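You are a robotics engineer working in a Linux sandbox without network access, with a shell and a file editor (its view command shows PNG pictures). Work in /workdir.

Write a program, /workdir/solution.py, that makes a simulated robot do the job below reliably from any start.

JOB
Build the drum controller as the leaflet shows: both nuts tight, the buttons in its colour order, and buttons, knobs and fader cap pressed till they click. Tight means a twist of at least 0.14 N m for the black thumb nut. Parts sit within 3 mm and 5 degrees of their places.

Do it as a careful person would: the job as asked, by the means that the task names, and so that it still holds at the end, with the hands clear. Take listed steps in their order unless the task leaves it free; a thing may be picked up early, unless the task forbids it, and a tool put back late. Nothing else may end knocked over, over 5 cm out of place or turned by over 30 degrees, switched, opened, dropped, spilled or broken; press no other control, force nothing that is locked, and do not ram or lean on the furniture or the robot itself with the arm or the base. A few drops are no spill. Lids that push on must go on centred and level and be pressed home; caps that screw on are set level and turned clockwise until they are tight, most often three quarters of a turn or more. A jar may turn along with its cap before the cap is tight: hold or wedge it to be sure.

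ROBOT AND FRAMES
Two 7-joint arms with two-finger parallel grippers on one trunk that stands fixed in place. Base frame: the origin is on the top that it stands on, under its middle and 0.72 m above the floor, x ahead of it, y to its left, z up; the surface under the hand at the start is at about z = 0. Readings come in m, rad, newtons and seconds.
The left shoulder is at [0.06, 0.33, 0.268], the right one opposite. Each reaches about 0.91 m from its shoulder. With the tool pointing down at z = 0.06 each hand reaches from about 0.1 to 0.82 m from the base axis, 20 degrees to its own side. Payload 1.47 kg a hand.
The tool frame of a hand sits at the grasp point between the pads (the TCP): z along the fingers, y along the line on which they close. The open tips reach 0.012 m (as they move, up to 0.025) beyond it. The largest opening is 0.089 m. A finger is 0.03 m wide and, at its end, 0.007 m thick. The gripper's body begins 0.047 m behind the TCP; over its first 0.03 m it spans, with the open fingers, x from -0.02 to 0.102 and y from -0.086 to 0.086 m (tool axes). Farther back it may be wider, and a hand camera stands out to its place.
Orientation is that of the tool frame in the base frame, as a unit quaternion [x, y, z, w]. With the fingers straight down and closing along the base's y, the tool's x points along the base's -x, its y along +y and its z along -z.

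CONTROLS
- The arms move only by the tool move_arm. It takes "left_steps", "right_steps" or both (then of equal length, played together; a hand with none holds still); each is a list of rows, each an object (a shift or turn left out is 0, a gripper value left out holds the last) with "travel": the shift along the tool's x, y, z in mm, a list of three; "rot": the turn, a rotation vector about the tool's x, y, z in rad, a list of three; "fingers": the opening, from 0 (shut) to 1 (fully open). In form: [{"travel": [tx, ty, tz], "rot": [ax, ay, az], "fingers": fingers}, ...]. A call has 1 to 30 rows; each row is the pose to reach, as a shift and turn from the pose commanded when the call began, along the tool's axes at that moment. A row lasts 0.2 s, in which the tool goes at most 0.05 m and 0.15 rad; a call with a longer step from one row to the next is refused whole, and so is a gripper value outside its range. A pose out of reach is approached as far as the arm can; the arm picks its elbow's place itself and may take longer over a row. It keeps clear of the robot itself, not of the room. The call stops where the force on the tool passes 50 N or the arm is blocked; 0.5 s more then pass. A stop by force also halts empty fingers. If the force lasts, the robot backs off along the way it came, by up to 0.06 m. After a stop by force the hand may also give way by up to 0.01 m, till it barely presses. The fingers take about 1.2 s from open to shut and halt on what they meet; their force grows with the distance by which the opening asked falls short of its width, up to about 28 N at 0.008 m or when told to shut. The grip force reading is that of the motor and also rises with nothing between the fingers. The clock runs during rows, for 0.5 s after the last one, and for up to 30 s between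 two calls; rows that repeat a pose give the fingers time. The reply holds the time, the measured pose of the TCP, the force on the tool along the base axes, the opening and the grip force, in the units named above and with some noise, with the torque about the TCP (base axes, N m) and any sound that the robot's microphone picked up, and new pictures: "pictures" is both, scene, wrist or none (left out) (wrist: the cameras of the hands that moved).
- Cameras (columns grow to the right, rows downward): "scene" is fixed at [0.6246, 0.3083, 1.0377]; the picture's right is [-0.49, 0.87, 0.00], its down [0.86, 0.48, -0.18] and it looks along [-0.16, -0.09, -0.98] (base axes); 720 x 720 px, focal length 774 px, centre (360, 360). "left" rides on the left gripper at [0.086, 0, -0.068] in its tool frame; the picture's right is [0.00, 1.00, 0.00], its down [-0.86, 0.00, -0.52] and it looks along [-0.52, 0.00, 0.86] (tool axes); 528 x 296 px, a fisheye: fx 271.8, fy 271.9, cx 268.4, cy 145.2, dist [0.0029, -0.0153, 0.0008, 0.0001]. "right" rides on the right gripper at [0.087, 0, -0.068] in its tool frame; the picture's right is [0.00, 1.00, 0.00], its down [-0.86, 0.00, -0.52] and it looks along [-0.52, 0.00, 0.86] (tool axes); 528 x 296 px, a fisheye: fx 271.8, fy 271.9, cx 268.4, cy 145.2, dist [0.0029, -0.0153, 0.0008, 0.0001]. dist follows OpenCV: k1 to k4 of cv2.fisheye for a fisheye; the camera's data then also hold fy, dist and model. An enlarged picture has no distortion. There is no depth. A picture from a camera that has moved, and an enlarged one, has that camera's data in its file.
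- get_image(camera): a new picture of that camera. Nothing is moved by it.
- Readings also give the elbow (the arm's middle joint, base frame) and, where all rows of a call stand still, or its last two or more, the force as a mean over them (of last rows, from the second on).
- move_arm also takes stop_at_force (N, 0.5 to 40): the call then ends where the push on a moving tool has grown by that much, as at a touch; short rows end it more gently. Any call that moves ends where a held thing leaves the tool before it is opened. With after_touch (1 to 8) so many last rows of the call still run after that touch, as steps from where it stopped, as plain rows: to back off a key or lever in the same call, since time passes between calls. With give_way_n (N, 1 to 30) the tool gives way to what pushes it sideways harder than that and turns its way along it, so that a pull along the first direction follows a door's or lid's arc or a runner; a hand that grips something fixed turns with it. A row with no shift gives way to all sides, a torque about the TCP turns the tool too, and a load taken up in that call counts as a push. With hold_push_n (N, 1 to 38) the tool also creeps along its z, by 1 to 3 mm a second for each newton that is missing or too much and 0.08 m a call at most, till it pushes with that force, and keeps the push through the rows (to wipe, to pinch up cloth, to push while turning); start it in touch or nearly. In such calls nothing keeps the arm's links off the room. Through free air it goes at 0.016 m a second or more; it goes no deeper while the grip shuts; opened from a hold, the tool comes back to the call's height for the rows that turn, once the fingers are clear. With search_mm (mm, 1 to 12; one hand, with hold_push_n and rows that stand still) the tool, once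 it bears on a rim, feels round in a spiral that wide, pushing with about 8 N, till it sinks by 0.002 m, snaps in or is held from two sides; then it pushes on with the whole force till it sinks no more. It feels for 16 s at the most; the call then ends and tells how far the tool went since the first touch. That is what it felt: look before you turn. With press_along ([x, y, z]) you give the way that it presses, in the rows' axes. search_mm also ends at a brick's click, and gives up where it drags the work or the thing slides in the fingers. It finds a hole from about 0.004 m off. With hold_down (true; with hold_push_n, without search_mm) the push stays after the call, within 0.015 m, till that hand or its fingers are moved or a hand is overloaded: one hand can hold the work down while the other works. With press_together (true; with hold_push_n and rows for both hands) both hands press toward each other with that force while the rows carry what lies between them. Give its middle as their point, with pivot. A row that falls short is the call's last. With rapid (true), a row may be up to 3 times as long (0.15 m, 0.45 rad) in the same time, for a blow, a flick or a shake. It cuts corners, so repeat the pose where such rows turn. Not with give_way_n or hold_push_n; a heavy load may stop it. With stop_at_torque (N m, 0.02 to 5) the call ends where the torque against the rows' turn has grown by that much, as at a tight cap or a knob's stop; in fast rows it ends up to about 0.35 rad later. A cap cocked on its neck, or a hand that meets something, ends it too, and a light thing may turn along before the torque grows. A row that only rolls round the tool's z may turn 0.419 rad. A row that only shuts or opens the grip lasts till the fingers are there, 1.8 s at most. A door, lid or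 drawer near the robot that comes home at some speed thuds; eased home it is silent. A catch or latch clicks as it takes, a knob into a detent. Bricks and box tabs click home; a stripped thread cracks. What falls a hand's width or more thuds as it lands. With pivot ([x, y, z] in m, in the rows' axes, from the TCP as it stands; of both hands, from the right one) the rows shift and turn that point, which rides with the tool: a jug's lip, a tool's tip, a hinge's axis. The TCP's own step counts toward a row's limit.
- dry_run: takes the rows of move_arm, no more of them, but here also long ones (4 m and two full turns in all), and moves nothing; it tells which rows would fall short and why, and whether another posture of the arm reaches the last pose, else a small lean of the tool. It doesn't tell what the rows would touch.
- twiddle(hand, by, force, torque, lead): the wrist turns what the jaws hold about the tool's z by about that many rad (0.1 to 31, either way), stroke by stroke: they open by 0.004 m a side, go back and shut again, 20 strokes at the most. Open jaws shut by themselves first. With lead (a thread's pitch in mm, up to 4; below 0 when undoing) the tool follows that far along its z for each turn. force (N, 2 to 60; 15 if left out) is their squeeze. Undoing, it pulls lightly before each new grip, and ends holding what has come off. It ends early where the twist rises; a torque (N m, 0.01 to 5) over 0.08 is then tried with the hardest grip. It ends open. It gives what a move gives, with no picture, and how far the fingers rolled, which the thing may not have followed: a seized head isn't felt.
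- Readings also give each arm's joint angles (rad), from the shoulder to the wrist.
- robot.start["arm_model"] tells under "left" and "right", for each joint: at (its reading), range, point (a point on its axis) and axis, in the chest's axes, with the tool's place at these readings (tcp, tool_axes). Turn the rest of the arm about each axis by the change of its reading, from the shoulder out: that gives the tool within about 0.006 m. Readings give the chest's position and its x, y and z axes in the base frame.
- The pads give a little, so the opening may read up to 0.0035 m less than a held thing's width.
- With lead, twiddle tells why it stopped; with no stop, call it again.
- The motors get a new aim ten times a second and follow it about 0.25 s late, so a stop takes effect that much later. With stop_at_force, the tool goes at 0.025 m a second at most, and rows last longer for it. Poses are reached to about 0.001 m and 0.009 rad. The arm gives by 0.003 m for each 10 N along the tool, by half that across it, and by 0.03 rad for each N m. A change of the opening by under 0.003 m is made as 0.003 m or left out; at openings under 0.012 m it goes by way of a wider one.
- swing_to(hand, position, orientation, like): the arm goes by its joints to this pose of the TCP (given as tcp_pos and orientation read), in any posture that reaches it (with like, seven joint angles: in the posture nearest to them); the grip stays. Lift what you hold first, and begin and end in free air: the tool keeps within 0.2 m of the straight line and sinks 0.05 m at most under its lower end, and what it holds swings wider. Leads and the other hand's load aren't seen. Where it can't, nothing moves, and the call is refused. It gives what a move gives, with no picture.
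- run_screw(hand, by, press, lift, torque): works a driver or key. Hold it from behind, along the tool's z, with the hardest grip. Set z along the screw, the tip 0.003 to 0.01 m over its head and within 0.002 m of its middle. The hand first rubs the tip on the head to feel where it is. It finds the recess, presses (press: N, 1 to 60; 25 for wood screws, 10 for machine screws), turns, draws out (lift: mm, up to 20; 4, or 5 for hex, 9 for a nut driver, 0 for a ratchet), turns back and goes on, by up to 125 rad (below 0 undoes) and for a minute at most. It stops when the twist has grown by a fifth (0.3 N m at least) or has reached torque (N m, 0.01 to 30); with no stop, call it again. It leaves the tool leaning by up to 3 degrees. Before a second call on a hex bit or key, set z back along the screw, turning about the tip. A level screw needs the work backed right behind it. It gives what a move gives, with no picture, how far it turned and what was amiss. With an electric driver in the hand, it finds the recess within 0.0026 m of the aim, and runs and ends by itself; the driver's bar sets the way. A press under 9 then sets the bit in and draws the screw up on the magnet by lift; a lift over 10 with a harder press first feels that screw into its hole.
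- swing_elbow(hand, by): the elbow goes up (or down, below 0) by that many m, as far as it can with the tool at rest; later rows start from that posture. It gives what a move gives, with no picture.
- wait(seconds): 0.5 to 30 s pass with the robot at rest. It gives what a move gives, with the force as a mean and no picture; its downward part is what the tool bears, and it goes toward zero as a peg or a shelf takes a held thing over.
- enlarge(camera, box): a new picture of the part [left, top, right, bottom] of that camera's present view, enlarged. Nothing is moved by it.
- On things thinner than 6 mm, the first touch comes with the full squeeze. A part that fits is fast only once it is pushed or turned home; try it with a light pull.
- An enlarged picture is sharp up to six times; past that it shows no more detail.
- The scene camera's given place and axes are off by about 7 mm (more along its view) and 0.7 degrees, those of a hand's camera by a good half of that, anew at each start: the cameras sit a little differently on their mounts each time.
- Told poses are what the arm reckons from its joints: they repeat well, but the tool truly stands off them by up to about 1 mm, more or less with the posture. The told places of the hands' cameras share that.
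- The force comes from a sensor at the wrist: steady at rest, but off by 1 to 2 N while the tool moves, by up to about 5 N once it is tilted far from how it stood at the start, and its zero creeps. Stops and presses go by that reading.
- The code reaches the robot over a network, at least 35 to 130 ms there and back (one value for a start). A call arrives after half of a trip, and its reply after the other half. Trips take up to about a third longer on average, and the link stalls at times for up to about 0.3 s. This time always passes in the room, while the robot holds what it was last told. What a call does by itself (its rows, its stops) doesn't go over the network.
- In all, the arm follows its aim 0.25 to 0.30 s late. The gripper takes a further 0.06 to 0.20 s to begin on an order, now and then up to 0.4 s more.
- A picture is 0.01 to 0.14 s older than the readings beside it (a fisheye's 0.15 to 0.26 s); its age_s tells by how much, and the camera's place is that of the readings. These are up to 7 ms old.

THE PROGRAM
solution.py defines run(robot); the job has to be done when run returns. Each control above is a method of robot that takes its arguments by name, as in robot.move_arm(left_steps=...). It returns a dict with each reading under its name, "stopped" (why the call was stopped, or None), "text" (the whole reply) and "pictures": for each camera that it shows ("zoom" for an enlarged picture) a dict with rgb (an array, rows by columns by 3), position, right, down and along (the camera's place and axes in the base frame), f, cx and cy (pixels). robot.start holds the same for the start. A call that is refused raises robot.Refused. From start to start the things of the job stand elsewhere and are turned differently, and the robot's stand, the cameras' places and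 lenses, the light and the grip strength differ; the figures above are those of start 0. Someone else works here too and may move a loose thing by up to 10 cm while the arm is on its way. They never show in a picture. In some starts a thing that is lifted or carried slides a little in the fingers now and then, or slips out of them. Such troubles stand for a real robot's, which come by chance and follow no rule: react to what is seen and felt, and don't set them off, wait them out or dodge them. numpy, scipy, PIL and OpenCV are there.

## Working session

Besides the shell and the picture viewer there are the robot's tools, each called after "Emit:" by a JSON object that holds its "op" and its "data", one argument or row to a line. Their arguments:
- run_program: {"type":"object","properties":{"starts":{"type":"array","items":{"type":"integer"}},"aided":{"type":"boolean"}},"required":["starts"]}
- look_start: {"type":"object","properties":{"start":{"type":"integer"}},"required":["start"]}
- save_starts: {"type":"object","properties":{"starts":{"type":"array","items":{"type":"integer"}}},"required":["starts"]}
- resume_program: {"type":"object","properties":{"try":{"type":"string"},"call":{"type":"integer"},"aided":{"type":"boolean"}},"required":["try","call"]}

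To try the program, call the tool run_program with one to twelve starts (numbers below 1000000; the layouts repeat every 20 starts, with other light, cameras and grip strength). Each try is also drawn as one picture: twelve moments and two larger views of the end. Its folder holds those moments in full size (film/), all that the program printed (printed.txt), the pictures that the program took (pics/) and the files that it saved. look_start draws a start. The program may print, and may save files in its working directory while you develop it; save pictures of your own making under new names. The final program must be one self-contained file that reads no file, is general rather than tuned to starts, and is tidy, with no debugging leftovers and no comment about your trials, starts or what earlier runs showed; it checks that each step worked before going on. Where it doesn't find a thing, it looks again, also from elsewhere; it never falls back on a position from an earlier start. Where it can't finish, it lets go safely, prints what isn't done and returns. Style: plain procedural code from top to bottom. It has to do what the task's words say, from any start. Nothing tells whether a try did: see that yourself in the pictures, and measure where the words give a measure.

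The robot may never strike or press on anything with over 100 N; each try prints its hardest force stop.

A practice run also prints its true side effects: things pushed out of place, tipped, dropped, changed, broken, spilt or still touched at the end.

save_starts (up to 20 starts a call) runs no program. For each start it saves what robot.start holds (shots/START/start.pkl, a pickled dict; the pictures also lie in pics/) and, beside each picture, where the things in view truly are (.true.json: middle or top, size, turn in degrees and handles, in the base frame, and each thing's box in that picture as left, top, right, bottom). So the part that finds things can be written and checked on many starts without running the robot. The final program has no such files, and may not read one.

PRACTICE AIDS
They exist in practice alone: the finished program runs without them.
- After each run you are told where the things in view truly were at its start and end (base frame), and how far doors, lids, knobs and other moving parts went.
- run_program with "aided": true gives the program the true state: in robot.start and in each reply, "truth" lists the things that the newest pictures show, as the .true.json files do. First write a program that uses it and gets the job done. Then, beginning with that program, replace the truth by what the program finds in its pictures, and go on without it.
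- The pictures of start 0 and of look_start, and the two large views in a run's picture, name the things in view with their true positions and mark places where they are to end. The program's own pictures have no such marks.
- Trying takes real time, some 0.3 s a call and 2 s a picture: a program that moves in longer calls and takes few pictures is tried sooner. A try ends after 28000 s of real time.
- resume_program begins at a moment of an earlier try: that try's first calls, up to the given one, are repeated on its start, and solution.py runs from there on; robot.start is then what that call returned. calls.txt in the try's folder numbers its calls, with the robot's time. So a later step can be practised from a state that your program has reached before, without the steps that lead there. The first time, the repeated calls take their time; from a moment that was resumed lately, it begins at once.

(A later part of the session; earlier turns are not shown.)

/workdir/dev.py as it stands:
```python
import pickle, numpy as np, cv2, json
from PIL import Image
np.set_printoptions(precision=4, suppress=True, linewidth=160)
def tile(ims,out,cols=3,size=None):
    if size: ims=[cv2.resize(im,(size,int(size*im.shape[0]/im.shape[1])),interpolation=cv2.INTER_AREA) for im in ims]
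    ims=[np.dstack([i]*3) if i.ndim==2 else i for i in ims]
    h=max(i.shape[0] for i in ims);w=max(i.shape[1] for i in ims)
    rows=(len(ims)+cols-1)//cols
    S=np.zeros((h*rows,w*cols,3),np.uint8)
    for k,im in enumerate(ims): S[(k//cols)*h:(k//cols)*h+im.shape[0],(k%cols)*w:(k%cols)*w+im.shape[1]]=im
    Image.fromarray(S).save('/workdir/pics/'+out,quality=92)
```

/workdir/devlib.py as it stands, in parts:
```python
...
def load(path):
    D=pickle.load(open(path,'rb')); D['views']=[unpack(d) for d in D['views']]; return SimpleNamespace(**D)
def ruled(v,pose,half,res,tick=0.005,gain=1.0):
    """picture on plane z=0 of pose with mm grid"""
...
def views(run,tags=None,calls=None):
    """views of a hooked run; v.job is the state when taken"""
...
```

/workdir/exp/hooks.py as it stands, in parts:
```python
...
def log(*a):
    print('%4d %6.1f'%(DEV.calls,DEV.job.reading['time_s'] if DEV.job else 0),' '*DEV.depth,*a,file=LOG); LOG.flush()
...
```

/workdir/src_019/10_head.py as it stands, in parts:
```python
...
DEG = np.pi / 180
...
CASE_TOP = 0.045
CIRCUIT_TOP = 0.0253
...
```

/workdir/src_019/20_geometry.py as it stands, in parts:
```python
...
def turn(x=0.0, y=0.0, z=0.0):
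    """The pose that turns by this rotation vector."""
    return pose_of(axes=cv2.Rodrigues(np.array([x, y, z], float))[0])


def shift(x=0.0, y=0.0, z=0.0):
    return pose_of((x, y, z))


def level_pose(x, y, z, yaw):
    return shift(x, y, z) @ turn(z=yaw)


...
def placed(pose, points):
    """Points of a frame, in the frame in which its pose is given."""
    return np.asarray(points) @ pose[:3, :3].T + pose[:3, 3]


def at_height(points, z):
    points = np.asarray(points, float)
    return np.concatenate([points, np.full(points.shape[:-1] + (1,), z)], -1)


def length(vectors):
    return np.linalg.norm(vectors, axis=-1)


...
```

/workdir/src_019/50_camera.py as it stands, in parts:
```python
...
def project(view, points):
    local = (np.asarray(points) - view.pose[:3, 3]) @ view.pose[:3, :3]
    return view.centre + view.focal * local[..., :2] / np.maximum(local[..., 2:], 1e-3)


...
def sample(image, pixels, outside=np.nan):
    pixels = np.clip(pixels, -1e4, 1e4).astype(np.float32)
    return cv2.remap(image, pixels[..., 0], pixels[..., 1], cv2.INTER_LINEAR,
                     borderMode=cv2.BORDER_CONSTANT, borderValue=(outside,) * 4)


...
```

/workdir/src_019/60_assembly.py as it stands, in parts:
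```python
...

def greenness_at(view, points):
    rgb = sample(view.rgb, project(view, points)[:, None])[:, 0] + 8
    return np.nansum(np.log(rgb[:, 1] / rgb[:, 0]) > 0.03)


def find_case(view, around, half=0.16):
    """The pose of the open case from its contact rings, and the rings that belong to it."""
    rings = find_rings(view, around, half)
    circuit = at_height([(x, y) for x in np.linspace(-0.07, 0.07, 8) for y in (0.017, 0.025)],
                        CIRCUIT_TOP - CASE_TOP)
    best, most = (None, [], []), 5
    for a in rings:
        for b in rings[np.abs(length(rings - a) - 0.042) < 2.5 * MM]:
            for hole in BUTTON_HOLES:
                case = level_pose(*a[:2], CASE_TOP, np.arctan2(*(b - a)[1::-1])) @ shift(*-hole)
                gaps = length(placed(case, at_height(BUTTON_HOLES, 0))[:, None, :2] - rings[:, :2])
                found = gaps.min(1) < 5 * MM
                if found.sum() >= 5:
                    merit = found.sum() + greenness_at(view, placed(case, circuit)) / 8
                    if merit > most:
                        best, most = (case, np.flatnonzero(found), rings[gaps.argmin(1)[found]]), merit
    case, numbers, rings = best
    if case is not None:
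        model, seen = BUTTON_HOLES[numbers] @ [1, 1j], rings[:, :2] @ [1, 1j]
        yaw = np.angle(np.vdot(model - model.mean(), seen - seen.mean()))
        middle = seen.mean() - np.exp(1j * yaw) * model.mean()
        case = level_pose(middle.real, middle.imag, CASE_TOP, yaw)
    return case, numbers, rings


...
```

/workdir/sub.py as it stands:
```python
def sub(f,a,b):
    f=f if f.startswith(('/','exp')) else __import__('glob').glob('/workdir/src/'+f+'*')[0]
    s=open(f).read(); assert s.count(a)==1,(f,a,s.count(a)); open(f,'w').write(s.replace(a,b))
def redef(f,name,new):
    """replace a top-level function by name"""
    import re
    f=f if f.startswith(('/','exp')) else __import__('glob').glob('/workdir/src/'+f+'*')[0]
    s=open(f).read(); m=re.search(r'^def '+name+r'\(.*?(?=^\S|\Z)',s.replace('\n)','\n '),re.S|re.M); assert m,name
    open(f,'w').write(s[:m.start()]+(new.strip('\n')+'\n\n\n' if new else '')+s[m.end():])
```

```bash
cd /workdir && cat src/85_steps.py src/90_run.py; cat exp/hooks.py; cat devlib.py
```

```text
# ---------------------------------------------------------------- the face plate

def look_at_held_plate(job):
    """Measures how the plate hangs in the hand. Gives its pose and the view of it."""
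    rest(job)
    check_grip(job)
    tool = tool_pose(job)
    plate = tool @ inverse(job.plate_grip)
    view = hand_view(job, placed(tool, (0.02, 0, 0.03)) + 0.3 * (plate - tool)[:3, 3], 0.07)
    plate, share = fit_loose_plate(view, plate)
    if share < 0.5:
        raise Trouble("the face plate was not seen well in the hand")
    job.plate_grip = inverse(plate) @ tool
    return plate, without_solids(view, plate_solids(plate))


def take_plate(job):
    """Lifts the plate by a handle, near its balance line."""
    grips = np.array([shift(x, -0.003, 0.005) @ hand_down(yaw) @ shift(z=-fingertip(HANDLE_WIDTH))
                      for x in (HANDLE_X, -HANDLE_X) for yaw in (np.pi / 2, -np.pi / 2)])
    joints, costs = rate_tools(job, job.plate @ shift(z=0.04) @ grips, 0.03, None)
    costs += rate_tools(job, job.case @ shift(z=0.04) @ grips, 0.03, None)[1] + [0, 1, 0, 1]
    if not np.isfinite(costs.min()):
        raise Trouble("no handle of the face plate is in reach")
    grip = grips[costs.argmin()]
    set_fingers(job, 0.03)
    travel(job, job.plate @ shift(z=0.04) @ grip, joints[costs.argmin()])
    rest(job)
    view = hand_view(job, placed(job.plate, grip[:3, 3] * [0.7, 0, 0]), 0.08)
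    plate, share = fit_loose_plate(view, job.plate)
    if share < 0.5 or length((plate @ grip - job.plate @ grip)[:3, 3]) > 8 * MM:
        raise Trouble("the face plate is no longer where it was")
    job.plate = plate
    if feel_toward(job, plate @ grip, 5 * MM, 6):
        raise Trouble("the fingers met something beside the handle")
    shut_on(job, HANDLE_WIDTH)
    job.plate, job.plate_grip = None, grip
    glide(job, level_pose(*plate[:2, 3], CASE_TOP + 0.042, yaw_of(plate)) @ grip, 8 * MM)
    look_at_held_plate(job)


def carry_plate(job, over):
    """Carries the plate, level, to a height that clears the pins, over a pose."""
    corners = at_height(rectangle_edge(PLATE_HALF, 0.01)[0], -PLATE_THICK)
    goal = level_pose(*over[:2, 3], CASE_TOP + 0.042, yaw_of(over)) @ job.plate_grip
    travel(job, goal, load=placed(inverse(job.plate_grip), corners))


def put_plate_back(job):
    rails = job.board @ shift(*PLATE_ON_RAILS)
    glide(job, shift(z=0.025) @ job.aim, 5 * MM)
    carry_plate(job, rails)
    feel_toward(job, rails @ job.plate_grip, 3 * MM, 5)
    let_go(job, 0.05)


def stud_holes_off(plate, pose):
    """How far the stud holes are from where they would be with the plate at a pose."""
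    return placed(plate, at_height(STUDS, 0)) - placed(pose, at_height(STUDS, 0))


def lower_plate(job):
    """Lines the held plate up over the pins and lowers it. Tells whether it went over them."""
    hover = job.case @ shift(z=0.022)
    for _ in range(8):
        plate, view = look_at_held_plate(job)
        if plate[2, 3] > CASE_TOP + 0.03 and not case_shows(job, view):
            raise Trouble("the case is no longer where it was")
        if length(stud_holes_off(plate, hover) * [1, 1, 0.5]).max() < 0.5 * MM:
            break
        glide(job, hover @ inverse(plate) @ job.aim, 4 * MM, touch=6)
    glide(job, shift(z=-0.021) @ job.aim, 2 * MM, touch=6)
    plate, _ = look_at_held_plate(job)
    if length(stud_holes_off(plate, job.case @ shift(z=PLATE_THICK))).max() < 5 * MM:
        return True
    glide(job, shift(z=0.015) @ job.aim, 4 * MM)
    return False


def plate_is_seated(job):
    return length(stud_holes_off(job.plate, job.case @ shift(z=PLATE_THICK)) * [1, 1, 0.7]).max() < 3 * MM


def lay_plate(job):
    """Lays the face plate on the case, over its studs, shafts and lever."""
    if not plate_is_seated(job):
        take_plate(job)
        carry_plate(job, job.case)
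        if not any(lower_plate(job) for _ in range(3)):
            raise Trouble("the face plate did not go over the studs")
        job.plate = job.case @ shift(z=PLATE_THICK)
        let_go(job, 0.05)
        locate_plate(job, job.case)
    if not plate_is_seated(job):
        raise Trouble("the face plate does not lie flat on the case")
    job.laid = True
    move_work(job, level_pose(*job.plate[:2, 3], PLATE_TOP, yaw_of(job.plate)))


# ---------------------------------------------------------------- fitting the small parts

def height_over_plate(job):
    return held_pose(job)[2, 3] - PLATE_TOP


def line_up(job, spot):
    """Brings the held part just over its spot on the plate."""
    shape = job.held.shape
    turns = np.array(all_round(np.eye(4), 2 if shape is CAP else 36))
    tools = job.plate @ shift(*spot, shape.seat + 2 * MM) @ turns @ inverse(job.in_tool)
    joints, costs = rate_tools(job, tools, opening(job) + SPARE_OPENING, None)
    costs += finger_cost(job, tools, opening(job), None)
    costs += 10 * length((carried(tools, np.array([[0.01, 0, 0]]))[:, 0] - job.plate[:3, 3])[:, :2])
    if not np.isfinite(costs.min()):
        raise Trouble(f"the place of the {shape.name} is out of reach")
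    over = shift(*spot, shape.mouth + 3 * MM) @ turns[costs.argmin()]
    carry(job, shift(z=0.02) @ job.plate @ over @ inverse(job.in_tool), joints[costs.argmin()])
    if look_in_hand(job) > 1.5 * MM:
        raise Trouble(f"the {shape.name} slid in the fingers")
    if not refit_work(job, hand_view(job, placed(tool_pose(job), (0.01, 0, 0.06)), 0.08), job.plate):
        raise Trouble("the case is no longer where it was")
    if feel_toward(job, job.plate @ over @ inverse(job.in_tool), 4 * MM, 4):
        raise Trouble(f"the {shape.name} met something over its place")
    rest(job, 0.5)


def push(job, force, rolls=(0,) * 6, **manner):
    """Pushes along the tool with a force while the tool rolls through these angles."""
    command(job, "move_arm", left_steps=[{"rot": [0, 0, roll]} for roll in rolls], hold_push_n=force, **manner)
    job.aim = tool_pose(job)


def set_in(job, spot):
    """Lowers the held part into its hole or onto its pin. Where it bears on the rim, it is
    twisted to and fro, and failing that it feels for its way."""
    shape = job.held.shape
    line_up(job, spot)
    glide(job, shift(z=shape.seat - height_over_plate(job)) @ job.aim, 1.5 * MM, touch=3)
    check_grip(job)
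    twist = (0.04 if shape is CAP else 0.22) * np.sin(np.r_[0, angles(14), 0])
    for force, manner in ((6, {"rolls": twist.tolist(), "give_way_n": 1}), (10, {"search_mm": 4})):
        if height_over_plate(job) > shape.rest + 2.2 * MM:
            push(job, force, **manner)
            check_grip(job)
            push(job, 1)
    if height_over_plate(job) > shape.rest + 2.2 * MM:
        raise Trouble(f"the {shape.name} did not go in")


def screw_tight(job):
    """Turns the held nut until it takes well over the twist that counts as tight."""
    job.held = None
    for _ in range(5):
        stopped = command(job, "twiddle", hand="left", by=31, torque=NUT_TORQUE, lead=1.0)["stopped"]
        job.aim = tool_pose(job)
        if stopped:
            break
    if "rose to the torque" not in str(stopped):
        raise Trouble("the thumb nut did not get tight")


def press_home(job, part):
    """Sets the shut fingers on a part's top, presses until it clicks unless it is a nut, and
    feels whether it then sits at its seat."""
    top = placed(part.pose, UP * part.shape.height) + UP * (PLATE_TOP - job.plate[2, 3])
    seated = shift(*top) @ hand_down(yaw_of(job.aim)) @ shift(z=-fingertip(0))
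    set_fingers(job, 0)
    glide(job, shift(z=5 * MM) @ seated, 5 * MM, touch=4)
    push(job, 6, give_way_n=3)
    if part.shape is not NUT and job.aim[2, 3] < seated[2, 3] + 4 * MM:
        for force in (20, 30, 38, 38):
            if "snap" not in job.sounds:
                push(job, force, give_way_n=3)
        if "snap" not in job.sounds:
            glide(job, shift(z=-2 * MM) @ job.aim, 0.4 * MM)
    push(job, 1, give_way_n=1)
    height = job.aim[2, 3] - seated[2, 3]
    glide(job, shift(z=0.035) @ seated, 8 * MM)
    if abs(height) > 2.5 * MM:
        raise Trouble(f"the {part.shape.name} is not down at its seat")
    if part.shape is not NUT and "snap" not in job.sounds:
        raise Trouble(f"the {part.shape.name} did not click")


def fit_small_part(job, place):
    """Fetches a part, sets it in unless it is already fast at its place, and fastens it."""
    fetch(job, place)
    part = job.held
    if not is_fast(job):
        lift(job)
        job.sounds = ""
        set_in(job, place.spot)
    elif distance_to_spot(job, part, place.spot) > 4 * MM:
        raise Trouble(f"the {part.shape.name} is stuck")
    if part.shape is NUT:
        screw_tight(job)
    let_go(job, 0.025)
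    part.pose = job.plate @ shift(*place.spot, part.shape.seat)
    press_home(job, part)
    part.exact = True
    job.fitted.append(part)


# ---------------------------------------------------------------- the job

BUTTON_COLOURS = ("blue", "green", "green", "white", "red", "red", "yellow", "white")
PLACES = [SimpleNamespace(shape=shape, colour=colour, spot=spot)
          for shape, colours, spots in ((NUT, ["black"] * 2, STUDS), (BUTTON, BUTTON_COLOURS, BUTTON_HOLES),
                                        (KNOB, ["orange"] * 2, SHAFTS), (CAP, ["black"], [LEVER]))
          for colour, spot in zip(colours, spots)]


def new_job(robot):
    job = SimpleNamespace(robot=robot, reading=robot.start, sounds="", arm=read_arm(robot.start, "left"),
                          correction=np.eye(4), board=None, leaflet=None, case=None, plate=None, laid=False,
                          parts=[], fitted=[], sought_in_vain=[], held=None, plate_grip=None)
    job.aim = tool_pose(job)
    job.mount = inverse(job.aim) @ camera_pose(robot.start["pictures"]["left"])
    return job


def free_hand(job):
    """Sets down what the hand still holds, opens it and draws it up."""
    rest(job)
    job.aim = tool_pose(job)
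    holding, job.grip_width = opening(job) > 4 * MM, opening(job)
    if holding and job.plate_grip is not None:
        put_plate_back(job)
    elif holding and job.held is not None and not is_fast(job):
        glide(job, lifted(job.aim, 0.035), 5 * MM)
        look_at_work(job)
        put_aside(job)
    else:
        let_go(job)


def recover(job):
    """After a mishap: frees the hand and looks anew where the case and the plate are."""
    free_hand(job)
    if job.laid:
        look_at_work(job)
    elif job.parts:
        locate_plate(job, tool_pose(job) if job.plate is None else job.plate)
        with suppress(Trouble):
            locate_case(job)
        take_stock(job, [view for view, _ in survey(job, STATIONS)])


def check_result(job):
    """Looks whether every part shows at its place."""
    set_fingers(job, FULL_OPENING)
    view = look_at_work(job)
    for place in PLACES:
        if seen_at(job, view, place.colour, place) is None:
            raise Trouble(f"the {place.colour} {place.shape.name} does not show at its place")


def persist(job, step, *details):
    """Does a step, and after a mishap does it anew, a few times at most."""
    for attempt in range(8):
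        try:
            if attempt > 0:
                recover(job)
            step(job, *details)
            return True
        except Trouble as trouble:
            print(f"Mishap: {trouble}.")
    return False


def give_up(job):
    """Lets go safely and lifts the hand clear of the work."""
    with suppress(Trouble):
        free_hand(job)
    with suppress(Trouble):
        if job.held is not None or job.plate_grip is not None:
            glide(job, shift(z=0.03 - job.aim[2, 3]) @ job.aim, touch=4)
            let_go(job)
        glide(job, shift(z=max(0.2 - job.aim[2, 3], 0)) @ job.aim)


def run(robot):
    job = new_job(robot)
    steps = [("find the things", look_around), ("lay the face plate on the case", lay_plate)]
    steps += [(f"fit the {place.colour} {place.shape.name}", fit_small_part, place) for place in PLACES]
    steps += [("check the finished controller", check_result)]
    while steps and persist(job, *steps[0][1:]):
        steps.pop(0)
    if steps:
        give_up(job)
        print("Not done: " + "; ".join(step[0] for step in steps) + ".")
    else:
        print("The drum controller is built.")


# ---- dev hooks
import re, pickle, time, sys, traceback
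np.set_printoptions(precision=2,suppress=True,linewidth=200)
LOG=open('log.txt','w'); DATA=[]; DEV=SimpleNamespace(truth=[],calls=0,job=None,t0=time.time(),depth=0)
def log(*a):
    print('%4d %6.1f'%(DEV.calls,DEV.job.reading['time_s'] if DEV.job else 0),' '*DEV.depth,*a,file=LOG); LOG.flush()
def pack(v,tag,**k):
    return dict(told=v.told,pose=v.pose,focal=v.focal,centre=v.centre,jpg=cv2.imencode('.jpg',v.rgb.astype(np.uint8),[1,97,cv2.IMWRITE_JPEG_SAMPLING_FACTOR,cv2.IMWRITE_JPEG_SAMPLING_FACTOR_444])[1],hid=cv2.imencode('.png',v.hidden.astype(np.uint8))[1],tag=tag,**k)
def plain(p): return None if p is None else dict(vars(p),shape=p.shape.name)
def state(job):
    S={k:v for k,v in vars(job).items() if k not in('robot','reading','parts','fitted','held','views')}
    S.update(parts=[plain(p) for p in job.parts],fitted=[plain(p) for p in job.fitted],held=plain(job.held)); return S
class Spy:
    def __init__(s,r): s.r=r; s.start=r.start; s.Refused=r.Refused
    def __getattr__(s,n):
        def f(**k):
            DEV.calls+=1
            try: R=getattr(s.r,n)(**k)
            except s.r.Refused as e: log('REFUSED',n,e); raise
            if R.get('truth') and R.get('pictures'): DEV.truth=R['truth']
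            if R.get('stopped') or R.get('heard') or 'hold_push_n' in k or n=='twiddle':
                log('*',n,{a:b for a,b in k.items() if a in('hold_push_n','search_mm','stop_at_force')},'tcp',np.array(R['left_tcp_pos'])*1e3,'F',R.get('left_wrist_force'),'w',R.get('left_width'),R.get('fingers rolled',''),R.get('heard',''),re.sub('the force on the tool changed by as much as was asked.*','touch',str(R.get('stopped') or ''))[:200])
                if n=='twiddle': log('  text:',{a:b for a,b in R.items() if a not in s.start})
            return R
        return f
def near_truth(p):
    L=[t for t in DEV.truth if t.get('size',[1])[0]<0.05 and length(np.array(t['centre'])-p)<0.04]
    if not L: return ''
    t=min(L,key=lambda t:length(np.array(t['centre'])-p)); return '[%s e%s t%d]'%(t['name'],(p-t['centre'])*1e3,t['tilt'])
def desc(p): return '%s %s %s t%d s%.2f %s'%(p.colour,p.shape.name,(middle_of(p)*1e3).round(),tilt_of(p.pose)/DEG,p.score,near_truth(middle_of(p)))
def six(e): return '%s %s'%(e[:3,3]*1e3,rotation_vector(e[:3,:3])/DEG)
def wrap(name,before=None,after=None):
    if name not in globals(): return
    f=globals()[name]
    def g(*a,**k):
        m=before(*a,**k) if before else None
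        if isinstance(m,str): log(name,m)
        DEV.depth+=1
        try: r=f(*a,**k)
        except Trouble as e:
            if not hasattr(e,'told'): e.told=1; log('!! TROUBLE in',name,':',e)
            raise
        finally: DEV.depth-=1
        if after:
            t=after(r,m,*a,**k)
            if t is not None: log(name,'->',t)
        return r
    globals()[name]=g
_hand_view=hand_view
def hand_view(job,point,radius):
    v=_hand_view(job,point,radius)
    DATA.append(pack(v,sys._getframe(1).f_code.co_name,call=DEV.calls,tool=tool_pose(job),width=opening(job),truth=DEV.truth,point=np.array(point),state=pickle.dumps(state(job)))); return v
_new_job=new_job
def new_job(robot):
    DEV.job=_new_job(robot); return DEV.job
wrap('fit_plate',None,lambda r,m,v,p,l,*a,**k:'%.2f %s'%(r[1],six(inverse(p)@r[0])) if l is NEAR_LEVEL else None)
def true_plate(p): return ' '.join('[e%s t%d]'%((placed(p,(0,0,0.0122))-t['centre'])*1e3,t['tilt']) for t in DEV.truth if t['name']=='face plate')
wrap('fit_loose_plate',None,lambda r,m,v,p,*a,**k:'%.2f %s %s w%.1f f%.0f'%(r[1],six(inverse(p)@r[0]),true_plate(r[0]),opening(DEV.job)*1e3,DEV.job.reading['left_finger_force']))
wrap('is_fast',None,lambda r,m,j:r or None)
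wrap('seen_at',None,lambda r,m,j,*a:r and len(j.fitted)<13 and desc(r) or None)
wrap('inspect',lambda j,p:[p.score],lambda r,m,j,p:'(%.2f) '%m[0]+desc(p))
wrap('take_stock',lambda *a:'',lambda r,m,j,*a:'%d parts'%len(j.parts))
wrap('take_hold',lambda j,p,g:desc(p)+' lean %.0f w%.0f cost %.1f drop %.1f right %.0f'%(180-tilt_of(g.tool)/DEG,g.width*1e3,g.cost,getattr(g,'drop',0)*1e3,length(rotation_vector(getattr(g,'righting',np.eye(4))[:3,:3]))/DEG),lambda r,m,j,*a:'w %.1f'%(opening(j)*1e3))
wrap('look_in_hand',lambda j,*a:[j.in_tool@shift(*j.held.shape.middle)],lambda r,m,j,*a:'%.1f w%.1f f%.0f %s %s %s'%(r*1e3,opening(j)*1e3,j.reading['left_finger_force'],((j.in_tool@shift(*j.held.shape.middle))-m[0])[:3,3]*1e3,rotation_vector(j.in_tool[:3,:3]@m[0][:3,:3].T)/DEG,near_truth(placed(held_pose(j),j.held.shape.middle))))
wrap('settle_on',None,lambda r,m,j,g:'%s left %s'%(g[:3,3]*1e3,(tool_pose(j)-g)[:3,3]*1e3))
wrap('set_in',lambda *a:'',lambda r,m,j,s,*a:'foot off %s'%((placed(inverse(j.plate),held_pose(j)[:3,3])-[*s,0])*1e3))
wrap('fit_small_part',lambda j,p,*a:'======== %s %s %s real %.0f'%(p.colour,p.shape.name,p.spot*1e3,time.time()-DEV.t0))
for n in 'search_parts put_plate_back lower_plate check_result give_up spot_on_plate recover put_aside look_around lay_plate take_plate set_down stand_in_reach screw_tight press_home calibrate_camera look_at_work locate_plate'.split(): wrap(n,lambda *a,**k:'')
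_match=match_outline
def match_outline(*a):
    r=_match(*a); who=sys._getframe(1).f_code.co_name
    if who not in('identify','seen_at','resting_poses','<listcomp>','<lambda>','<genexpr>'): log('score in',who,'%.2f'%r.max())
    return r
_run=run
def run(robot):
    try: _run(Spy(robot))
    except Exception: log(traceback.format_exc()); print(traceback.format_exc()[-600:])
    finally:
        log('END real %.0f'%(time.time()-DEV.t0)); pickle.dump(dict(views=DATA,truth=robot.start.get('truth')),open('data.pkl','wb'))
import glob,time
from dev import *
for f in sorted(glob.glob('/workdir/src/*.py')): exec(compile(open(f).read(),f,'exec'))
def unpack(d):
    v=SimpleNamespace(**d); v.rgb=d['rgb'].astype(np.float32); v.hidden=np.unpackbits(d['hidden'])[:v.rgb.shape[0]*v.rgb.shape[1]].reshape(v.rgb.shape[:2])>0
    return v
def load(path):
    D=pickle.load(open(path,'rb')); D['views']=[unpack(d) for d in D['views']]; return SimpleNamespace(**D)
def ruled(v,pose,half,res,tick=0.005,gain=1.0):
    """picture on plane z=0 of pose with mm grid"""
    g=grid_on(pose,half,res)[::-1]
    im=np.clip(np.nan_to_num(sample(v.rgb,project(v,g)))*gain,0,255).astype(np.uint8).copy()
    h,w=im.shape[:2]; ov=im.copy()
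    for k in range(-int(half[0]/tick),int(half[0]/tick)+1):
        u=int(round(w//2+k*tick/res)); cv2.line(ov,(u,0),(u,h),(0,255,255) if k else (255,0,255),1); cv2.putText(im,'%g'%(k*tick*1e3),(u+2,10),0,0.35,(255,255,0))
    for k in range(-int(half[1]/tick),int(half[1]/tick)+1):
        u=int(round(h//2-k*tick/res)); cv2.line(ov,(0,u),(w,u),(0,255,255) if k else (255,0,255),1); cv2.putText(im,'%g'%(k*tick*1e3),(2,u-2),0,0.35,(255,255,0))
    return cv2.addWeighted(im,0.7,ov,0.3,0)
def facing(v,p):
    """vertical plane through p facing the camera"""
    d=unit((v.pose[:3,3]-p)*[1,1,0]); return pose_of(p,np.stack([np.cross(UP,d),UP,d],1))
COL={'red':(255,0,0),'yellow':(230,200,0),'white':(255,255,255),'blue':(0,80,255),'green':(0,200,0),'orange':(255,130,0),'black':(255,0,255),'board':(20,50,60),'wood':(80,60,30),'floor':(90,90,90)}
def paint(M):
    im=np.zeros(M['red'].shape+(3,),np.uint8)
    for k in M: im[M[k]]=COL[k]
    return im
def true_board(T):
    pl=[t for t in T if t['name']=='face plate'][0]
    return level_pose(*pl['centre'][:2],0.009,pl['yaw']*DEG)@shift(0.218,-0.023)
def fake_job(D=None,s=0):
    start=pickle.load(open(f'/workdir/shots/{s%20}/start.pkl','rb'))
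    job=new_job(SimpleNamespace(start=start))
    if D is not None:
        job.board=D.rough; job.case=D.case; job.correction=D.correction
        job.board_rgb=board_colour([v for v in D.views if v.tag=='survey'],job.board)
    return job
def datasets():
    for f in sorted(glob.glob('/workdir/runs/012_*/data.pkl')):
        s=int(f.split('start')[1].split('/')[0]); D=load(f); yield s,D,fake_job(D,s)
def truth_job(s):
    T=json.load(open(glob.glob(f'/workdir/shots/{s}/pics/*scene*.true.json')[0]))['things']
    job=fake_job(None,s); pl=[t for t in T if t['name']=='face plate'][0]
    job.board=level_pose(*pl['centre'][:2],0.009,pl['yaw']*DEG)@shift(0.217,-0.025)
    c=T[0]; job.case=level_pose(*c['centre'][:2],CASE_TOP,c['yaw']*DEG); job.plate=job.case@shift(z=0.003)
    L=[t for t in T if t['name']=='leaflet'][0]; job.leaflet=leaflet_solid(level_pose(*L['centre'][:2],0,L['yaw']*DEG)@shift(y=-0.1),-0.24,0.24)
    known={}
    for x in pickle.load(open('/workdir/exp/inst.pkl','rb')):
        if x[0]%20==s: known[tuple(x[1]['centre'])]=x[3]
    for t in T:
        if t.get('size',[1])[0]>0.05: continue
        col=t['name'].split()[0].replace('fader','black'); sh=[x for x in SHAPES[col] if x.name in t['name']][0]
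        if t['tilt']<3: pose=level_pose(*t['centre'][:2],round(t['foot_top_z'][0]/0.009)*0.009,t['yaw']*DEG)
        else:
            if tuple(t['centre']) in known: R=pose_of(axes=known[tuple(t['centre'])][:3,:3])
            else:
                b=placed(inverse(job.board),t['centre']); out=job.board[:3,0] if b[0]>0.35 else -job.board[:3,1]
                R=max([turn(z=t['yaw']*DEG)@turn(x=k*t['tilt']*DEG) for k in(-1,1)],key=lambda R:R[:3,2]@out)
            pose=shift(*t['centre'])@R@shift(*-sh.middle); pose=shift(z=-placed(pose,sh.corners)[:,2].min())@pose
        job.parts.append(SimpleNamespace(colour=col,shape=sh,pose=pose,score=1,moved=False,exact=True))
    return job,T
def revive(S,s=0):
    job=fake_job(None,s); by={x.name:x for x in(BUTTON,NUT,KNOB,CAP)}
    mk=lambda d:None if d is None else SimpleNamespace(**dict(d,shape=by[d['shape']]))
    job.sought_in_vain=[]; job.laid=S['plate'] is not None and S['plate'][2,3]>0.04; vars(job).update(S); job.parts=[mk(d) for d in S['parts']]; job.fitted=[mk(d) for d in S['fitted']]; job.held=mk(S['held']); return job
def views(run,tags=None,calls=None):
    """views of a hooked run; v.job is the state when taken"""
    f=glob.glob(f'/workdir/runs/{run}/data.pkl')
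    for f in sorted(f):
        s=int(f.split('start')[1].split('/')[0].split('_')[0])
        for d in pickle.load(open(f,'rb'))['views']:
            if (tags and d['tag'] not in tags) or (calls and d['call'] not in calls): continue
            v=SimpleNamespace(**d); v.rgb=cv2.imdecode(d['jpg'],1).astype(np.float32); v.hidden=cv2.imdecode(d['hid'],0)>0; v.run=f.split('/')[-2]
            v.job=revive(pickle.loads(d['state']),s); v.job.reading=dict(v.job.reading,left_tcp_pos=v.tool[:3,3],left_orientation=Rotation.from_matrix(v.tool[:3,:3]).as_quat(),left_width=v.width)
            yield v
def drawn(v,pts,centre,half,size=500,gain=1.0):
    """crop of view around 3D centre (half in m) with 3D points marked"""
    h=half*pixels_per_metre(v,centre); c=project(v,centre); k=size/2/h
    im=cv2.warpAffine(np.clip(v.rgb*gain,0,255).astype(np.uint8),np.array([[k,0,size/2-k*c[0]],[0,k,size/2-k*c[1]]]),(size,size),flags=cv2.INTER_CUBIC)
    for P,col in zip(pts,[(0,255,0),(255,0,255),(255,255,0)]):
        for u in project(v,P): cv2.circle(im,tuple(int(x) for x in np.clip((u-c)*k+size/2,-1e4,1e4).round()),1,col,-1)
    return im
def part_pts(v,shape,pose): return np.vstack([silhouette(shape)(v,pose)[0],placed(pose,at_height(shape.top[0],shape.height))])
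```

```bash
cd /workdir && cp -r src src_024 && ls runs | tail -40 && cat > exp/g1.py <<'E'
from devlib import *
# greenness: right vs flipped case pose in all stored locate_case / calibrate views
circuit = at_height([(x, y) for x in np.linspace(-0.07, 0.07, 8) for y in (0.017, 0.025)], CIRCUIT_TOP - CASE_TOP)
def gr(view,pts):
    rgb = sample(view.rgb, project(view, pts)[:, None])[:, 0] + 8
    return np.log(rgb[:,1]/np.sqrt(rgb[:,0]*rgb[:,2])), np.log(rgb[:,1]/np.maximum(rgb[:,0],rgb[:,2]))
for pat in ('018*','019*','024*'):
  for run in sorted(glob.glob('/workdir/runs/'+pat)):
    name=run.split('/')[-1]
    if not glob.glob(run+'/data.pkl'): continue
    s=int(name.split('start')[1].split('_')[0])
    T=json.load(open(glob.glob(f'/workdir/shots/{s%20}/pics/*scene*.true.json')[0]))['things'][0]
    case=level_pose(*T['centre'][:2],CASE_TOP,T['yaw']*DEG)
    flip=case@shift(0,-0.046)@turn(z=np.pi)
    out=[]
    for v in views(name,('locate_case','calibrate_camera')):
        a,a2=gr(v,placed(case,circuit)); b,b2=gr(v,placed(flip,circuit))
        out.append((np.nanmedian(a),np.nanmax(b),np.nanmedian(a2),np.nanmax(b2),np.nansum(np.clip(a/0.2,0,1)),np.nansum(np.clip(b/0.2,0,1))))
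        if len(out)>=8: break
    if out:
        o=np.array(out); print(name,len(o),'right %.2f flipmax %.2f | %.2f %.2f | sum %.1f %.1f  mindiff %.1f'%(np.nanmin(o[:,0]),np.nanmax(o[:,1]),np.nanmin(o[:,2]),np.nanmax(o[:,3]),o[:,4].min(),o[:,5].max(),(o[:,4]-o[:,5]).min()))
E
PYTHONWARNINGS=ignore timeout 500 python3 -c "exec(open('exp/g1.py').read())"
```

```text
017_start20
017_start3
018_start40
018_start41
018_start42
018_start43
018_start44
018_start45
018_start46
018_start47
018_start48
018_start49
019_start42
019_start45
019_start50
019_start51
019_start52
019_start53
019_start54
019_start55
019_start56
019_start57
019_start58
019_start59
020_start52
021_start52
022_start52
023_start52
024_start60
024_start61
024_start62
024_start63
024_start64
024_start65
024_start66
024_start67
024_start68
024_start69
024_start70
024_start71
018_start40 8 right 0.45 flipmax 0.81 | 0.40 0.64 | sum 15.0 9.9  mindiff 5.4
018_start41 8 right 0.44 flipmax 0.81 | 0.41 0.71 | sum 16.0 10.7  mindiff 5.3
018_start42 8 right 0.38 flipmax 0.63 | 0.32 0.55 | sum 12.9 8.0  mindiff 8.0
018_start43 8 right 0.56 flipmax 0.82 | 0.40 0.79 | sum 16.0 9.7  mindiff 6.3
018_start44 8 right 0.40 flipmax 0.79 | 0.36 0.67 | sum 13.6 10.4  mindiff 5.6
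018_start45 8 right 0.50 flipmax 0.84 | 0.43 0.65 | sum 15.0 16.0  mindiff 0.0
018_start46 8 right 0.40 flipmax 0.15 | 0.37 -0.18 | sum 14.5 5.8  mindiff 10.2
018_start47 8 right 0.46 flipmax 0.79 | 0.44 0.66 | sum 15.0 10.7  mindiff 5.3
018_start48 8 right 0.54 flipmax 0.57 | 0.45 0.50 | sum 15.0 8.0  mindiff 8.0
018_start49 8 right 0.53 flipmax 0.13 | 0.42 -0.11 | sum 15.0 3.1  mindiff 11.9
019_start42 7 right 0.41 flipmax 0.62 | 0.38 0.54 | sum 12.9 8.0  mindiff 8.0
019_start45 7 right 0.49 flipmax 0.84 | 0.43 0.69 | sum 15.0 16.0  mindiff 0.0
019_start50 7 right 0.47 flipmax 0.78 | 0.42 0.68 | sum 15.0 10.0  mindiff 6.0
019_start51 7 right 0.48 flipmax 0.81 | 0.42 0.79 | sum 14.0 11.8  mindiff 3.4
019_start52 7 right 0.61 flipmax 0.86 | 0.47 0.74 | sum 15.0 11.1  mindiff 4.3
019_start53 7 right 0.53 flipmax 0.77 | 0.46 0.67 | sum 15.0 10.9  mindiff 5.1
019_start54 7 right 0.39 flipmax 0.67 | 0.37 0.58 | sum 15.0 9.7  mindiff 5.3
019_start55 7 right 0.44 flipmax 0.67 | 0.42 0.62 | sum 15.0 10.2  mindiff 5.8
019_start56 7 right 0.50 flipmax 0.78 | 0.43 0.69 | sum 16.0 11.0  mindiff 5.0
019_start57 7 right 0.47 flipmax 0.50 | 0.39 0.43 | sum 16.0 9.8  mindiff 6.2
019_start58 7 right 0.40 flipmax 0.44 | 0.37 0.37 | sum 16.0 10.9  mindiff 5.1
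019_start59 7 right 0.45 flipmax 0.49 | 0.41 0.29 | sum 15.0 8.5  mindiff 7.5
024_start60 8 right 0.54 flipmax 0.77 | 0.33 0.57 | sum 15.0 11.3  mindiff 3.7
024_start61 7 right 0.55 flipmax 0.82 | 0.48 0.76 | sum 16.0 11.4  mindiff 4.6
024_start62 7 right 0.35 flipmax 0.83 | 0.33 0.64 | sum 12.9 10.9  mindiff 4.7
024_start63 7 right 0.57 flipmax 0.63 | 0.40 0.50 | sum 15.0 8.0  mindiff 8.0
024_start64 7 right 0.42 flipmax 0.80 | 0.40 0.69 | sum 15.0 10.5  mindiff 5.5
024_start65 7 right 0.44 flipmax 0.83 | 0.41 0.66 | sum 16.0 11.2  mindiff 4.8
024_start66 7 right 0.44 flipmax 0.78 | 0.43 0.63 | sum 15.0 11.4  mindiff 4.6
024_start67 7 right 0.43 flipmax 0.86 | 0.38 0.73 | sum 16.0 10.7  mindiff 5.3
024_start68 7 right 0.39 flipmax 0.56 | 0.36 0.51 | sum 15.0 10.7  mindiff 4.3
024_start69 7 right 0.43 flipmax 0.60 | 0.39 0.49 | sum 15.0 8.0  mindiff 8.0
024_start70 7 right 0.44 flipmax 0.61 | 0.41 0.51 | sum 15.0 8.0  mindiff 8.0
024_start71 7 right 0.34 flipmax 0.75 | 0.30 0.60 | sum 12.9 8.1  mindiff 7.9
```

```bash
cd /workdir && cat > exp/g2.py <<'E'
from devlib import *
ims=[]
for name in ('019_start45','024_start62'):
    s=int(name.split('start')[1].split('_')[0])
    T=json.load(open(glob.glob(f'/workdir/shots/{s%20}/pics/*scene*.true.json')[0]))['things'][0]
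    case=level_pose(*T['centre'][:2],CASE_TOP,T['yaw']*DEG)
    for v in list(views(name,('locate_case','calibrate_camera')))[:6]:
        ims.append(ruled(v,case@shift(0,0,CIRCUIT_TOP-CASE_TOP),(0.13,0.11),0.0005,0.02))
tile(ims,'g2.png',4,(440,372))
E
sed -n 1,30p dev.py; PYTHONWARNINGS=ignore timeout 500 python3 -c "exec(open('exp/g2.py').read())"
```

```text
import pickle, numpy as np, cv2, json
from PIL import Image
np.set_printoptions(precision=4, suppress=True, linewidth=160)
def tile(ims,out,cols=3,size=None):
    if size: ims=[cv2.resize(im,(size,int(size*im.shape[0]/im.shape[1])),interpolation=cv2.INTER_AREA) for im in ims]
    ims=[np.dstack([i]*3) if i.ndim==2 else i for i in ims]
    h=max(i.shape[0] for i in ims);w=max(i.shape[1] for i in ims)
    rows=(len(ims)+cols-1)//cols
    S=np.zeros((h*rows,w*cols,3),np.uint8)
    for k,im in enumerate(ims): S[(k//cols)*h:(k//cols)*h+im.shape[0],(k%cols)*w:(k%cols)*w+im.shape[1]]=im
    Image.fromarray(S).save('/workdir/pics/'+out,quality=92)Traceback (most recent call last):
  File "<string>", line 1, in <module>
    exec(open('exp/g2.py').read())
    ~~~~^^^^^^^^^^^^^^^^^^^^^^^^^^
  File "<string>", line 9, in <module>
  File "/workdir/dev.py", line 5, in tile
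    if size: ims=[cv2.resize(im,(size,int(size*im.shape[0]/im.shape[1])),interpolation=cv2.INTER_AREA) for im in ims]
                                          ~~~~~~~~~~~~~~~~^~~~~~~~~~~~
TypeError: unsupported operand type(s) for /: 'tuple' and 'int'
```

View /workdir/pics/g2.png

```text
The path /workdir/pics/g2.png does not exist. Please provide a valid path.
```

```bash
cd /workdir && sed -i 's/(440,372))/400)/' exp/g2.py; PYTHONWARNINGS=ignore timeout 500 python3 -c "exec(open('exp/g2.py').read())"
```

```text
(no output)
```

View /workdir/pics/g2.png

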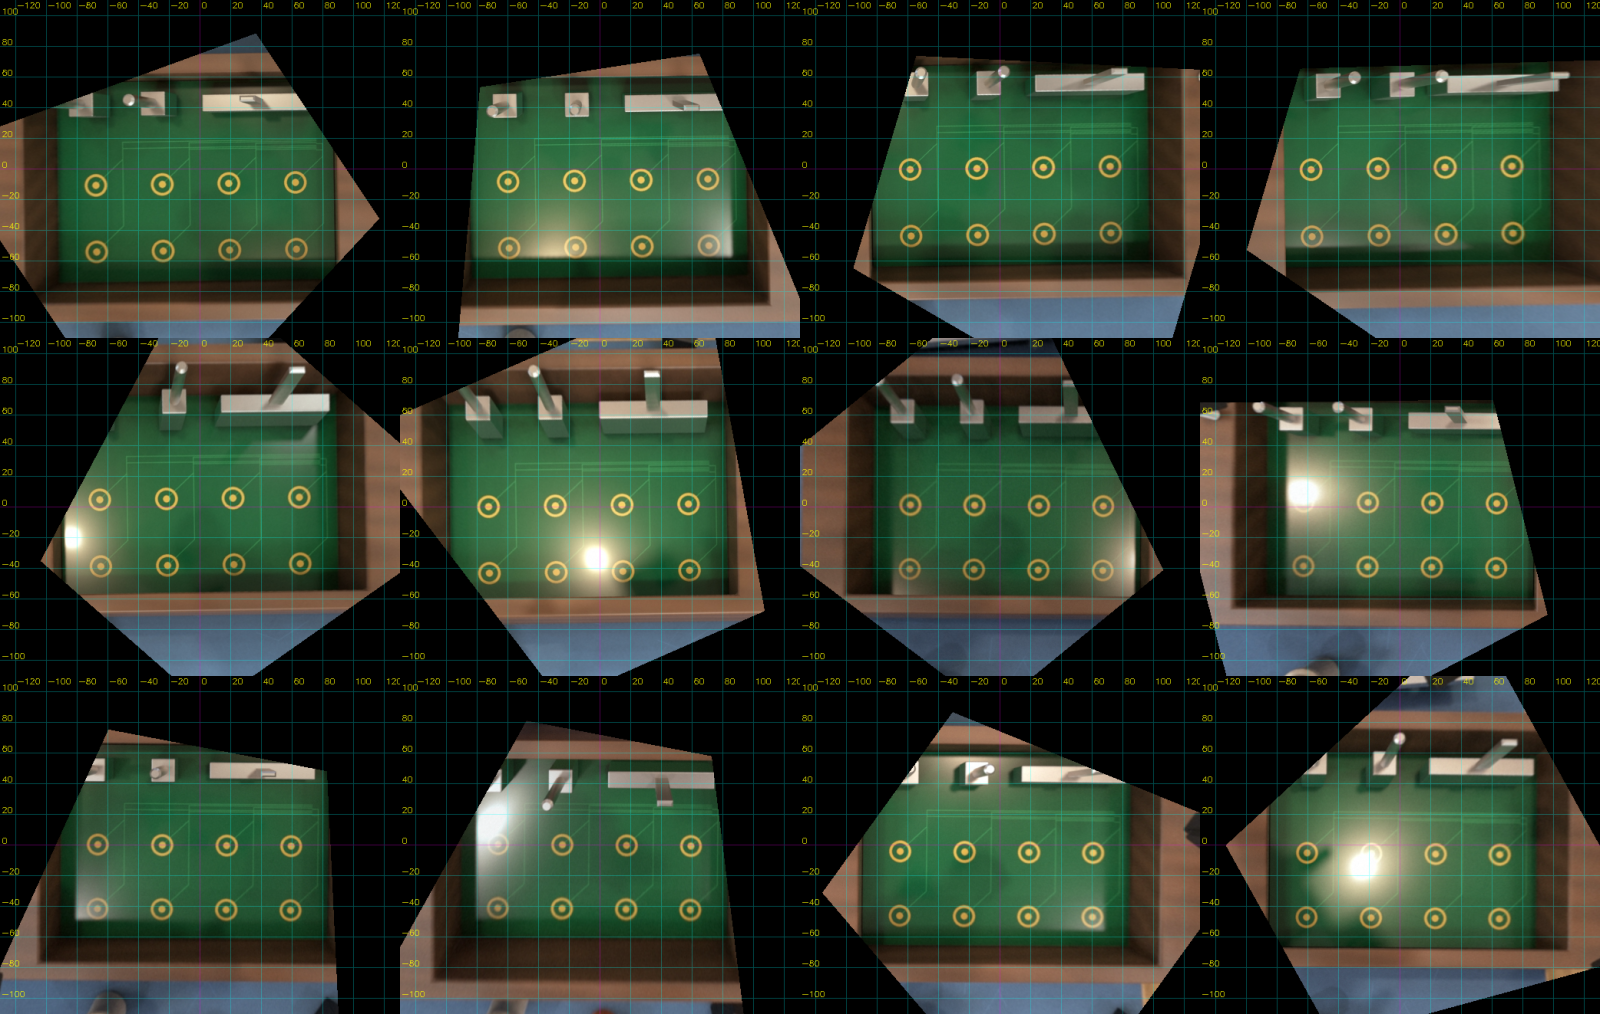

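```bash
cd /workdir && cat > /tmp/e1.py <<'E'
from sub import *
redef('60','greenness_at','''
def green_share(view, points):
    """The share of these points at which a picture is green."""
    red, green, blue = sample(view.rgb, project(view, points)[:, None])[:, 0].T + 8
    return np.mean(green > 1.1 * np.maximum(red, blue))
''')
sub('60','for y in (0.017, 0.025)]','for y in (0.023, 0.03)]')
sub('60','greenness_at(view, placed(case, circuit)) / 8','2 * green_share(view, placed(case, circuit))')
E
python3 -c "exec(open('/tmp/e1.py').read())" && cat > exp/g3.py <<'E'
from devlib import *
circuit = at_height([(x, y) for x in np.linspace(-0.07, 0.07, 8) for y in (0.023, 0.03)], CIRCUIT_TOP - CASE_TOP)
for pat in ('018*','019*','024*'):
  for run in sorted(glob.glob('/workdir/runs/'+pat)):
    name=run.split('/')[-1]
    if not glob.glob(run+'/data.pkl'): continue
    s=int(name.split('start')[1].split('_')[0])
    T=json.load(open(glob.glob(f'/workdir/shots/{s%20}/pics/*scene*.true.json')[0]))['things'][0]
    true=level_pose(*T['centre'][:2],CASE_TOP,T['yaw']*DEG)
    out=[]
    for k,v in enumerate(views(name)):
        if k>=9: break
        if v.tag=='survey' and k>1: break
        case,n,r=find_case(v,v.point,0.16 if v.tag=='survey' else 0.1)
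        if case is None: out.append('--'); continue
        flip=case@shift(0,-0.046)@turn(z=np.pi)
        ok=length(case[:3,3]-true[:3,3])<0.02 and case[:3,0]@true[:3,0]>0.99
        out.append('%s%d:%.1f/%.1f'%('' if ok else 'BAD',len(n),green_share(v,placed(case,circuit)),green_share(v,placed(flip,circuit))))
    print(name,' '.join(out))
E
PYTHONWARNINGS=ignore timeout 550 python3 -c "exec(open('exp/g3.py').read())"
```

```text
018_start40 8:0.8/0.0 8:0.9/0.0 8:1.0/0.0 8:1.0/0.0 8:1.0/0.0 8:1.0/0.0 8:1.0/0.0 8:1.0/0.0
018_start41 8:1.0/0.0 8:0.9/0.0 8:1.0/0.0 8:1.0/0.0 8:1.0/0.0 8:1.0/0.0 8:1.0/0.0 8:1.0/0.0
018_start42 6:0.8/0.0 8:1.0/0.0 7:0.9/0.0 8:1.0/0.0 7:0.7/0.0 8:0.9/0.0 7:1.0/0.0 8:0.9/0.0
018_start43 8:1.0/0.0 8:1.0/0.0 8:1.0/0.0 8:1.0/0.0 8:1.0/0.0 8:1.0/0.0 8:1.0/0.0 8:1.0/0.0
018_start44 8:0.6/0.0 8:1.0/0.0 8:1.0/0.0 8:1.0/0.0 8:1.0/0.0 8:1.0/0.0 8:1.0/0.0 8:1.0/0.0
018_start45 8:0.9/0.0 8:1.0/0.0 8:1.0/0.0 8:1.0/0.0 8:1.0/0.0 8:0.9/0.0 8:1.0/0.0 7:0.9/0.0
018_start46 8:0.7/0.0 8:0.9/0.0 8:1.0/0.0 8:1.0/0.0 8:1.0/0.0 8:0.9/0.0 7:1.0/0.0 8:1.0/0.0
018_start47 8:0.9/0.0 8:0.9/0.0 8:1.0/0.0 8:1.0/0.0 8:1.0/0.0 8:1.0/0.0 7:1.0/0.0 8:1.0/0.0
018_start48 8:0.8/0.0 8:0.9/0.0 8:1.0/0.0 8:1.0/0.0 8:1.0/0.0 8:1.0/0.0 8:1.0/0.0 7:1.0/0.0
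018_start49 8:0.9/0.0 8:0.9/0.0 8:1.0/0.0 8:1.0/0.0 8:1.0/0.0 8:1.0/0.0 8:1.0/0.0 8:1.0/0.0
019_start42 8:0.8/0.0 8:1.0/0.0 7:0.9/0.0 8:1.0/0.0 7:0.8/0.0 8:0.9/0.0 7:1.0/0.0 8:0.9/0.0
019_start45 8:0.9/0.0 8:1.0/0.0 8:1.0/0.0 8:1.0/0.0 8:1.0/0.0 8:0.9/0.0 8:1.0/0.0 7:0.9/0.0
019_start50 8:0.9/0.0 8:0.9/0.0 8:1.0/0.0 8:1.0/0.0 8:1.0/0.0 8:0.9/0.0 7:1.0/0.0 8:1.0/0.0
019_start51 8:1.0/0.0 8:1.0/0.0 7:1.0/0.0 8:0.9/0.0 8:0.9/0.0 8:0.9/0.0 8:0.9/0.0 8:0.9/0.0
019_start52 8:1.0/0.0 8:1.0/0.0 8:1.0/0.0 8:1.0/0.0 8:1.0/0.0 8:1.0/0.0 8:1.0/0.0 8:1.0/0.0
019_start53 8:1.0/0.0 8:0.9/0.0 8:1.0/0.0 8:1.0/0.0 8:1.0/0.0 8:1.0/0.0 8:1.0/0.0 7:1.0/0.0
019_start54 8:0.8/0.0 8:0.9/0.0 8:0.9/0.0 8:1.0/0.0 8:1.0/0.0 8:0.9/0.0 8:1.0/0.0 8:1.0/0.0
019_start55 8:0.8/0.0 8:0.9/0.0 8:1.0/0.0 8:1.0/0.0 8:1.0/0.0 8:1.0/0.0 7:1.0/0.0 8:1.0/0.0
019_start56 8:0.8/0.0 8:1.0/0.0 8:1.0/0.0 8:1.0/0.0 8:1.0/0.0 8:1.0/0.0 8:1.0/0.0 8:1.0/0.0
019_start57 8:0.8/0.0 8:0.9/0.0 8:1.0/0.0 8:1.0/0.0 8:1.0/0.0 8:1.0/0.0 8:1.0/0.0 7:1.0/0.0
019_start58 8:0.8/0.0 8:0.9/0.0 8:1.0/0.0 8:1.0/0.0 8:1.0/0.0 8:1.0/0.0 7:1.0/0.0 7:1.0/0.0
019_start59 8:0.9/0.0 8:0.9/0.0 8:1.0/0.0 8:1.0/0.0 8:1.0/0.0 8:1.0/0.0 8:1.0/0.0 8:1.0/0.0
024_start60 8:1.0/0.0 8:0.9/0.0 8:1.0/0.0 8:1.0/0.0 8:1.0/0.0 8:1.0/0.0 8:1.0/0.0 8:1.0/0.0 8:1.0/0.0
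024_start61 8:0.8/0.0 8:1.0/0.0 8:1.0/0.0 8:1.0/0.0 8:1.0/0.0 8:1.0/0.0 8:1.0/0.0 8:1.0/0.0 7:1.0/0.0
024_start62 8:0.4/0.0 8:0.9/0.0 7:0.8/0.0 8:1.0/0.0 8:0.6/0.0 8:1.0/0.0 7:1.0/0.0 8:0.8/0.0
024_start63 8:0.8/0.0 8:0.9/0.0 8:1.0/0.0 8:1.0/0.0 8:1.0/0.0 8:1.0/0.0 8:1.0/0.0 8:1.0/0.0 7:1.0/0.0
024_start64 8:0.8/0.0 8:0.9/0.0 8:1.0/0.0 8:1.0/0.0 8:1.0/0.0 8:0.9/0.0 7:1.0/0.0 8:1.0/0.0 8:1.0/0.0
024_start65 8:0.9/0.0 8:1.0/0.0 8:1.0/0.0 8:1.0/0.0 8:1.0/0.0 8:1.0/0.0 8:1.0/0.0 8:1.0/0.0 7:1.0/0.0
024_start66 8:0.8/0.0 8:0.9/0.0 8:1.0/0.0 8:1.0/0.0 8:1.0/0.0 8:1.0/0.0 7:1.0/0.0 7:1.0/0.0 7:1.0/0.0
024_start67 8:0.9/0.0 8:0.9/0.0 8:1.0/0.0 8:1.0/0.0 8:1.0/0.0 8:1.0/0.0 8:1.0/0.0 8:1.0/0.0 8:1.0/0.0
024_start68 8:0.8/0.0 8:0.9/0.0 8:1.0/0.0 8:1.0/0.0 8:1.0/0.0 8:1.0/0.0 8:1.0/0.0 7:1.0/0.0 7:1.0/0.0
024_start69 8:0.6/0.0 8:0.9/0.0 8:1.0/0.0 8:1.0/0.0 8:1.0/0.0 8:1.0/0.0 7:1.0/0.0 8:1.0/0.0 7:1.0/0.0
024_start70 8:0.8/0.0 8:0.9/0.0 8:0.9/0.0 8:1.0/0.0 8:1.0/0.0 8:1.0/0.0 7:1.0/0.0 8:1.0/0.0 7:1.0/0.0
024_start71 8:1.0/0.0 8:1.0/0.0 7:0.9/0.0 8:1.0/0.0 BAD6:0.7/0.0 8:0.9/0.0 7:0.9/0.0 8:1.0/0.0 8:1.0/0.0
```

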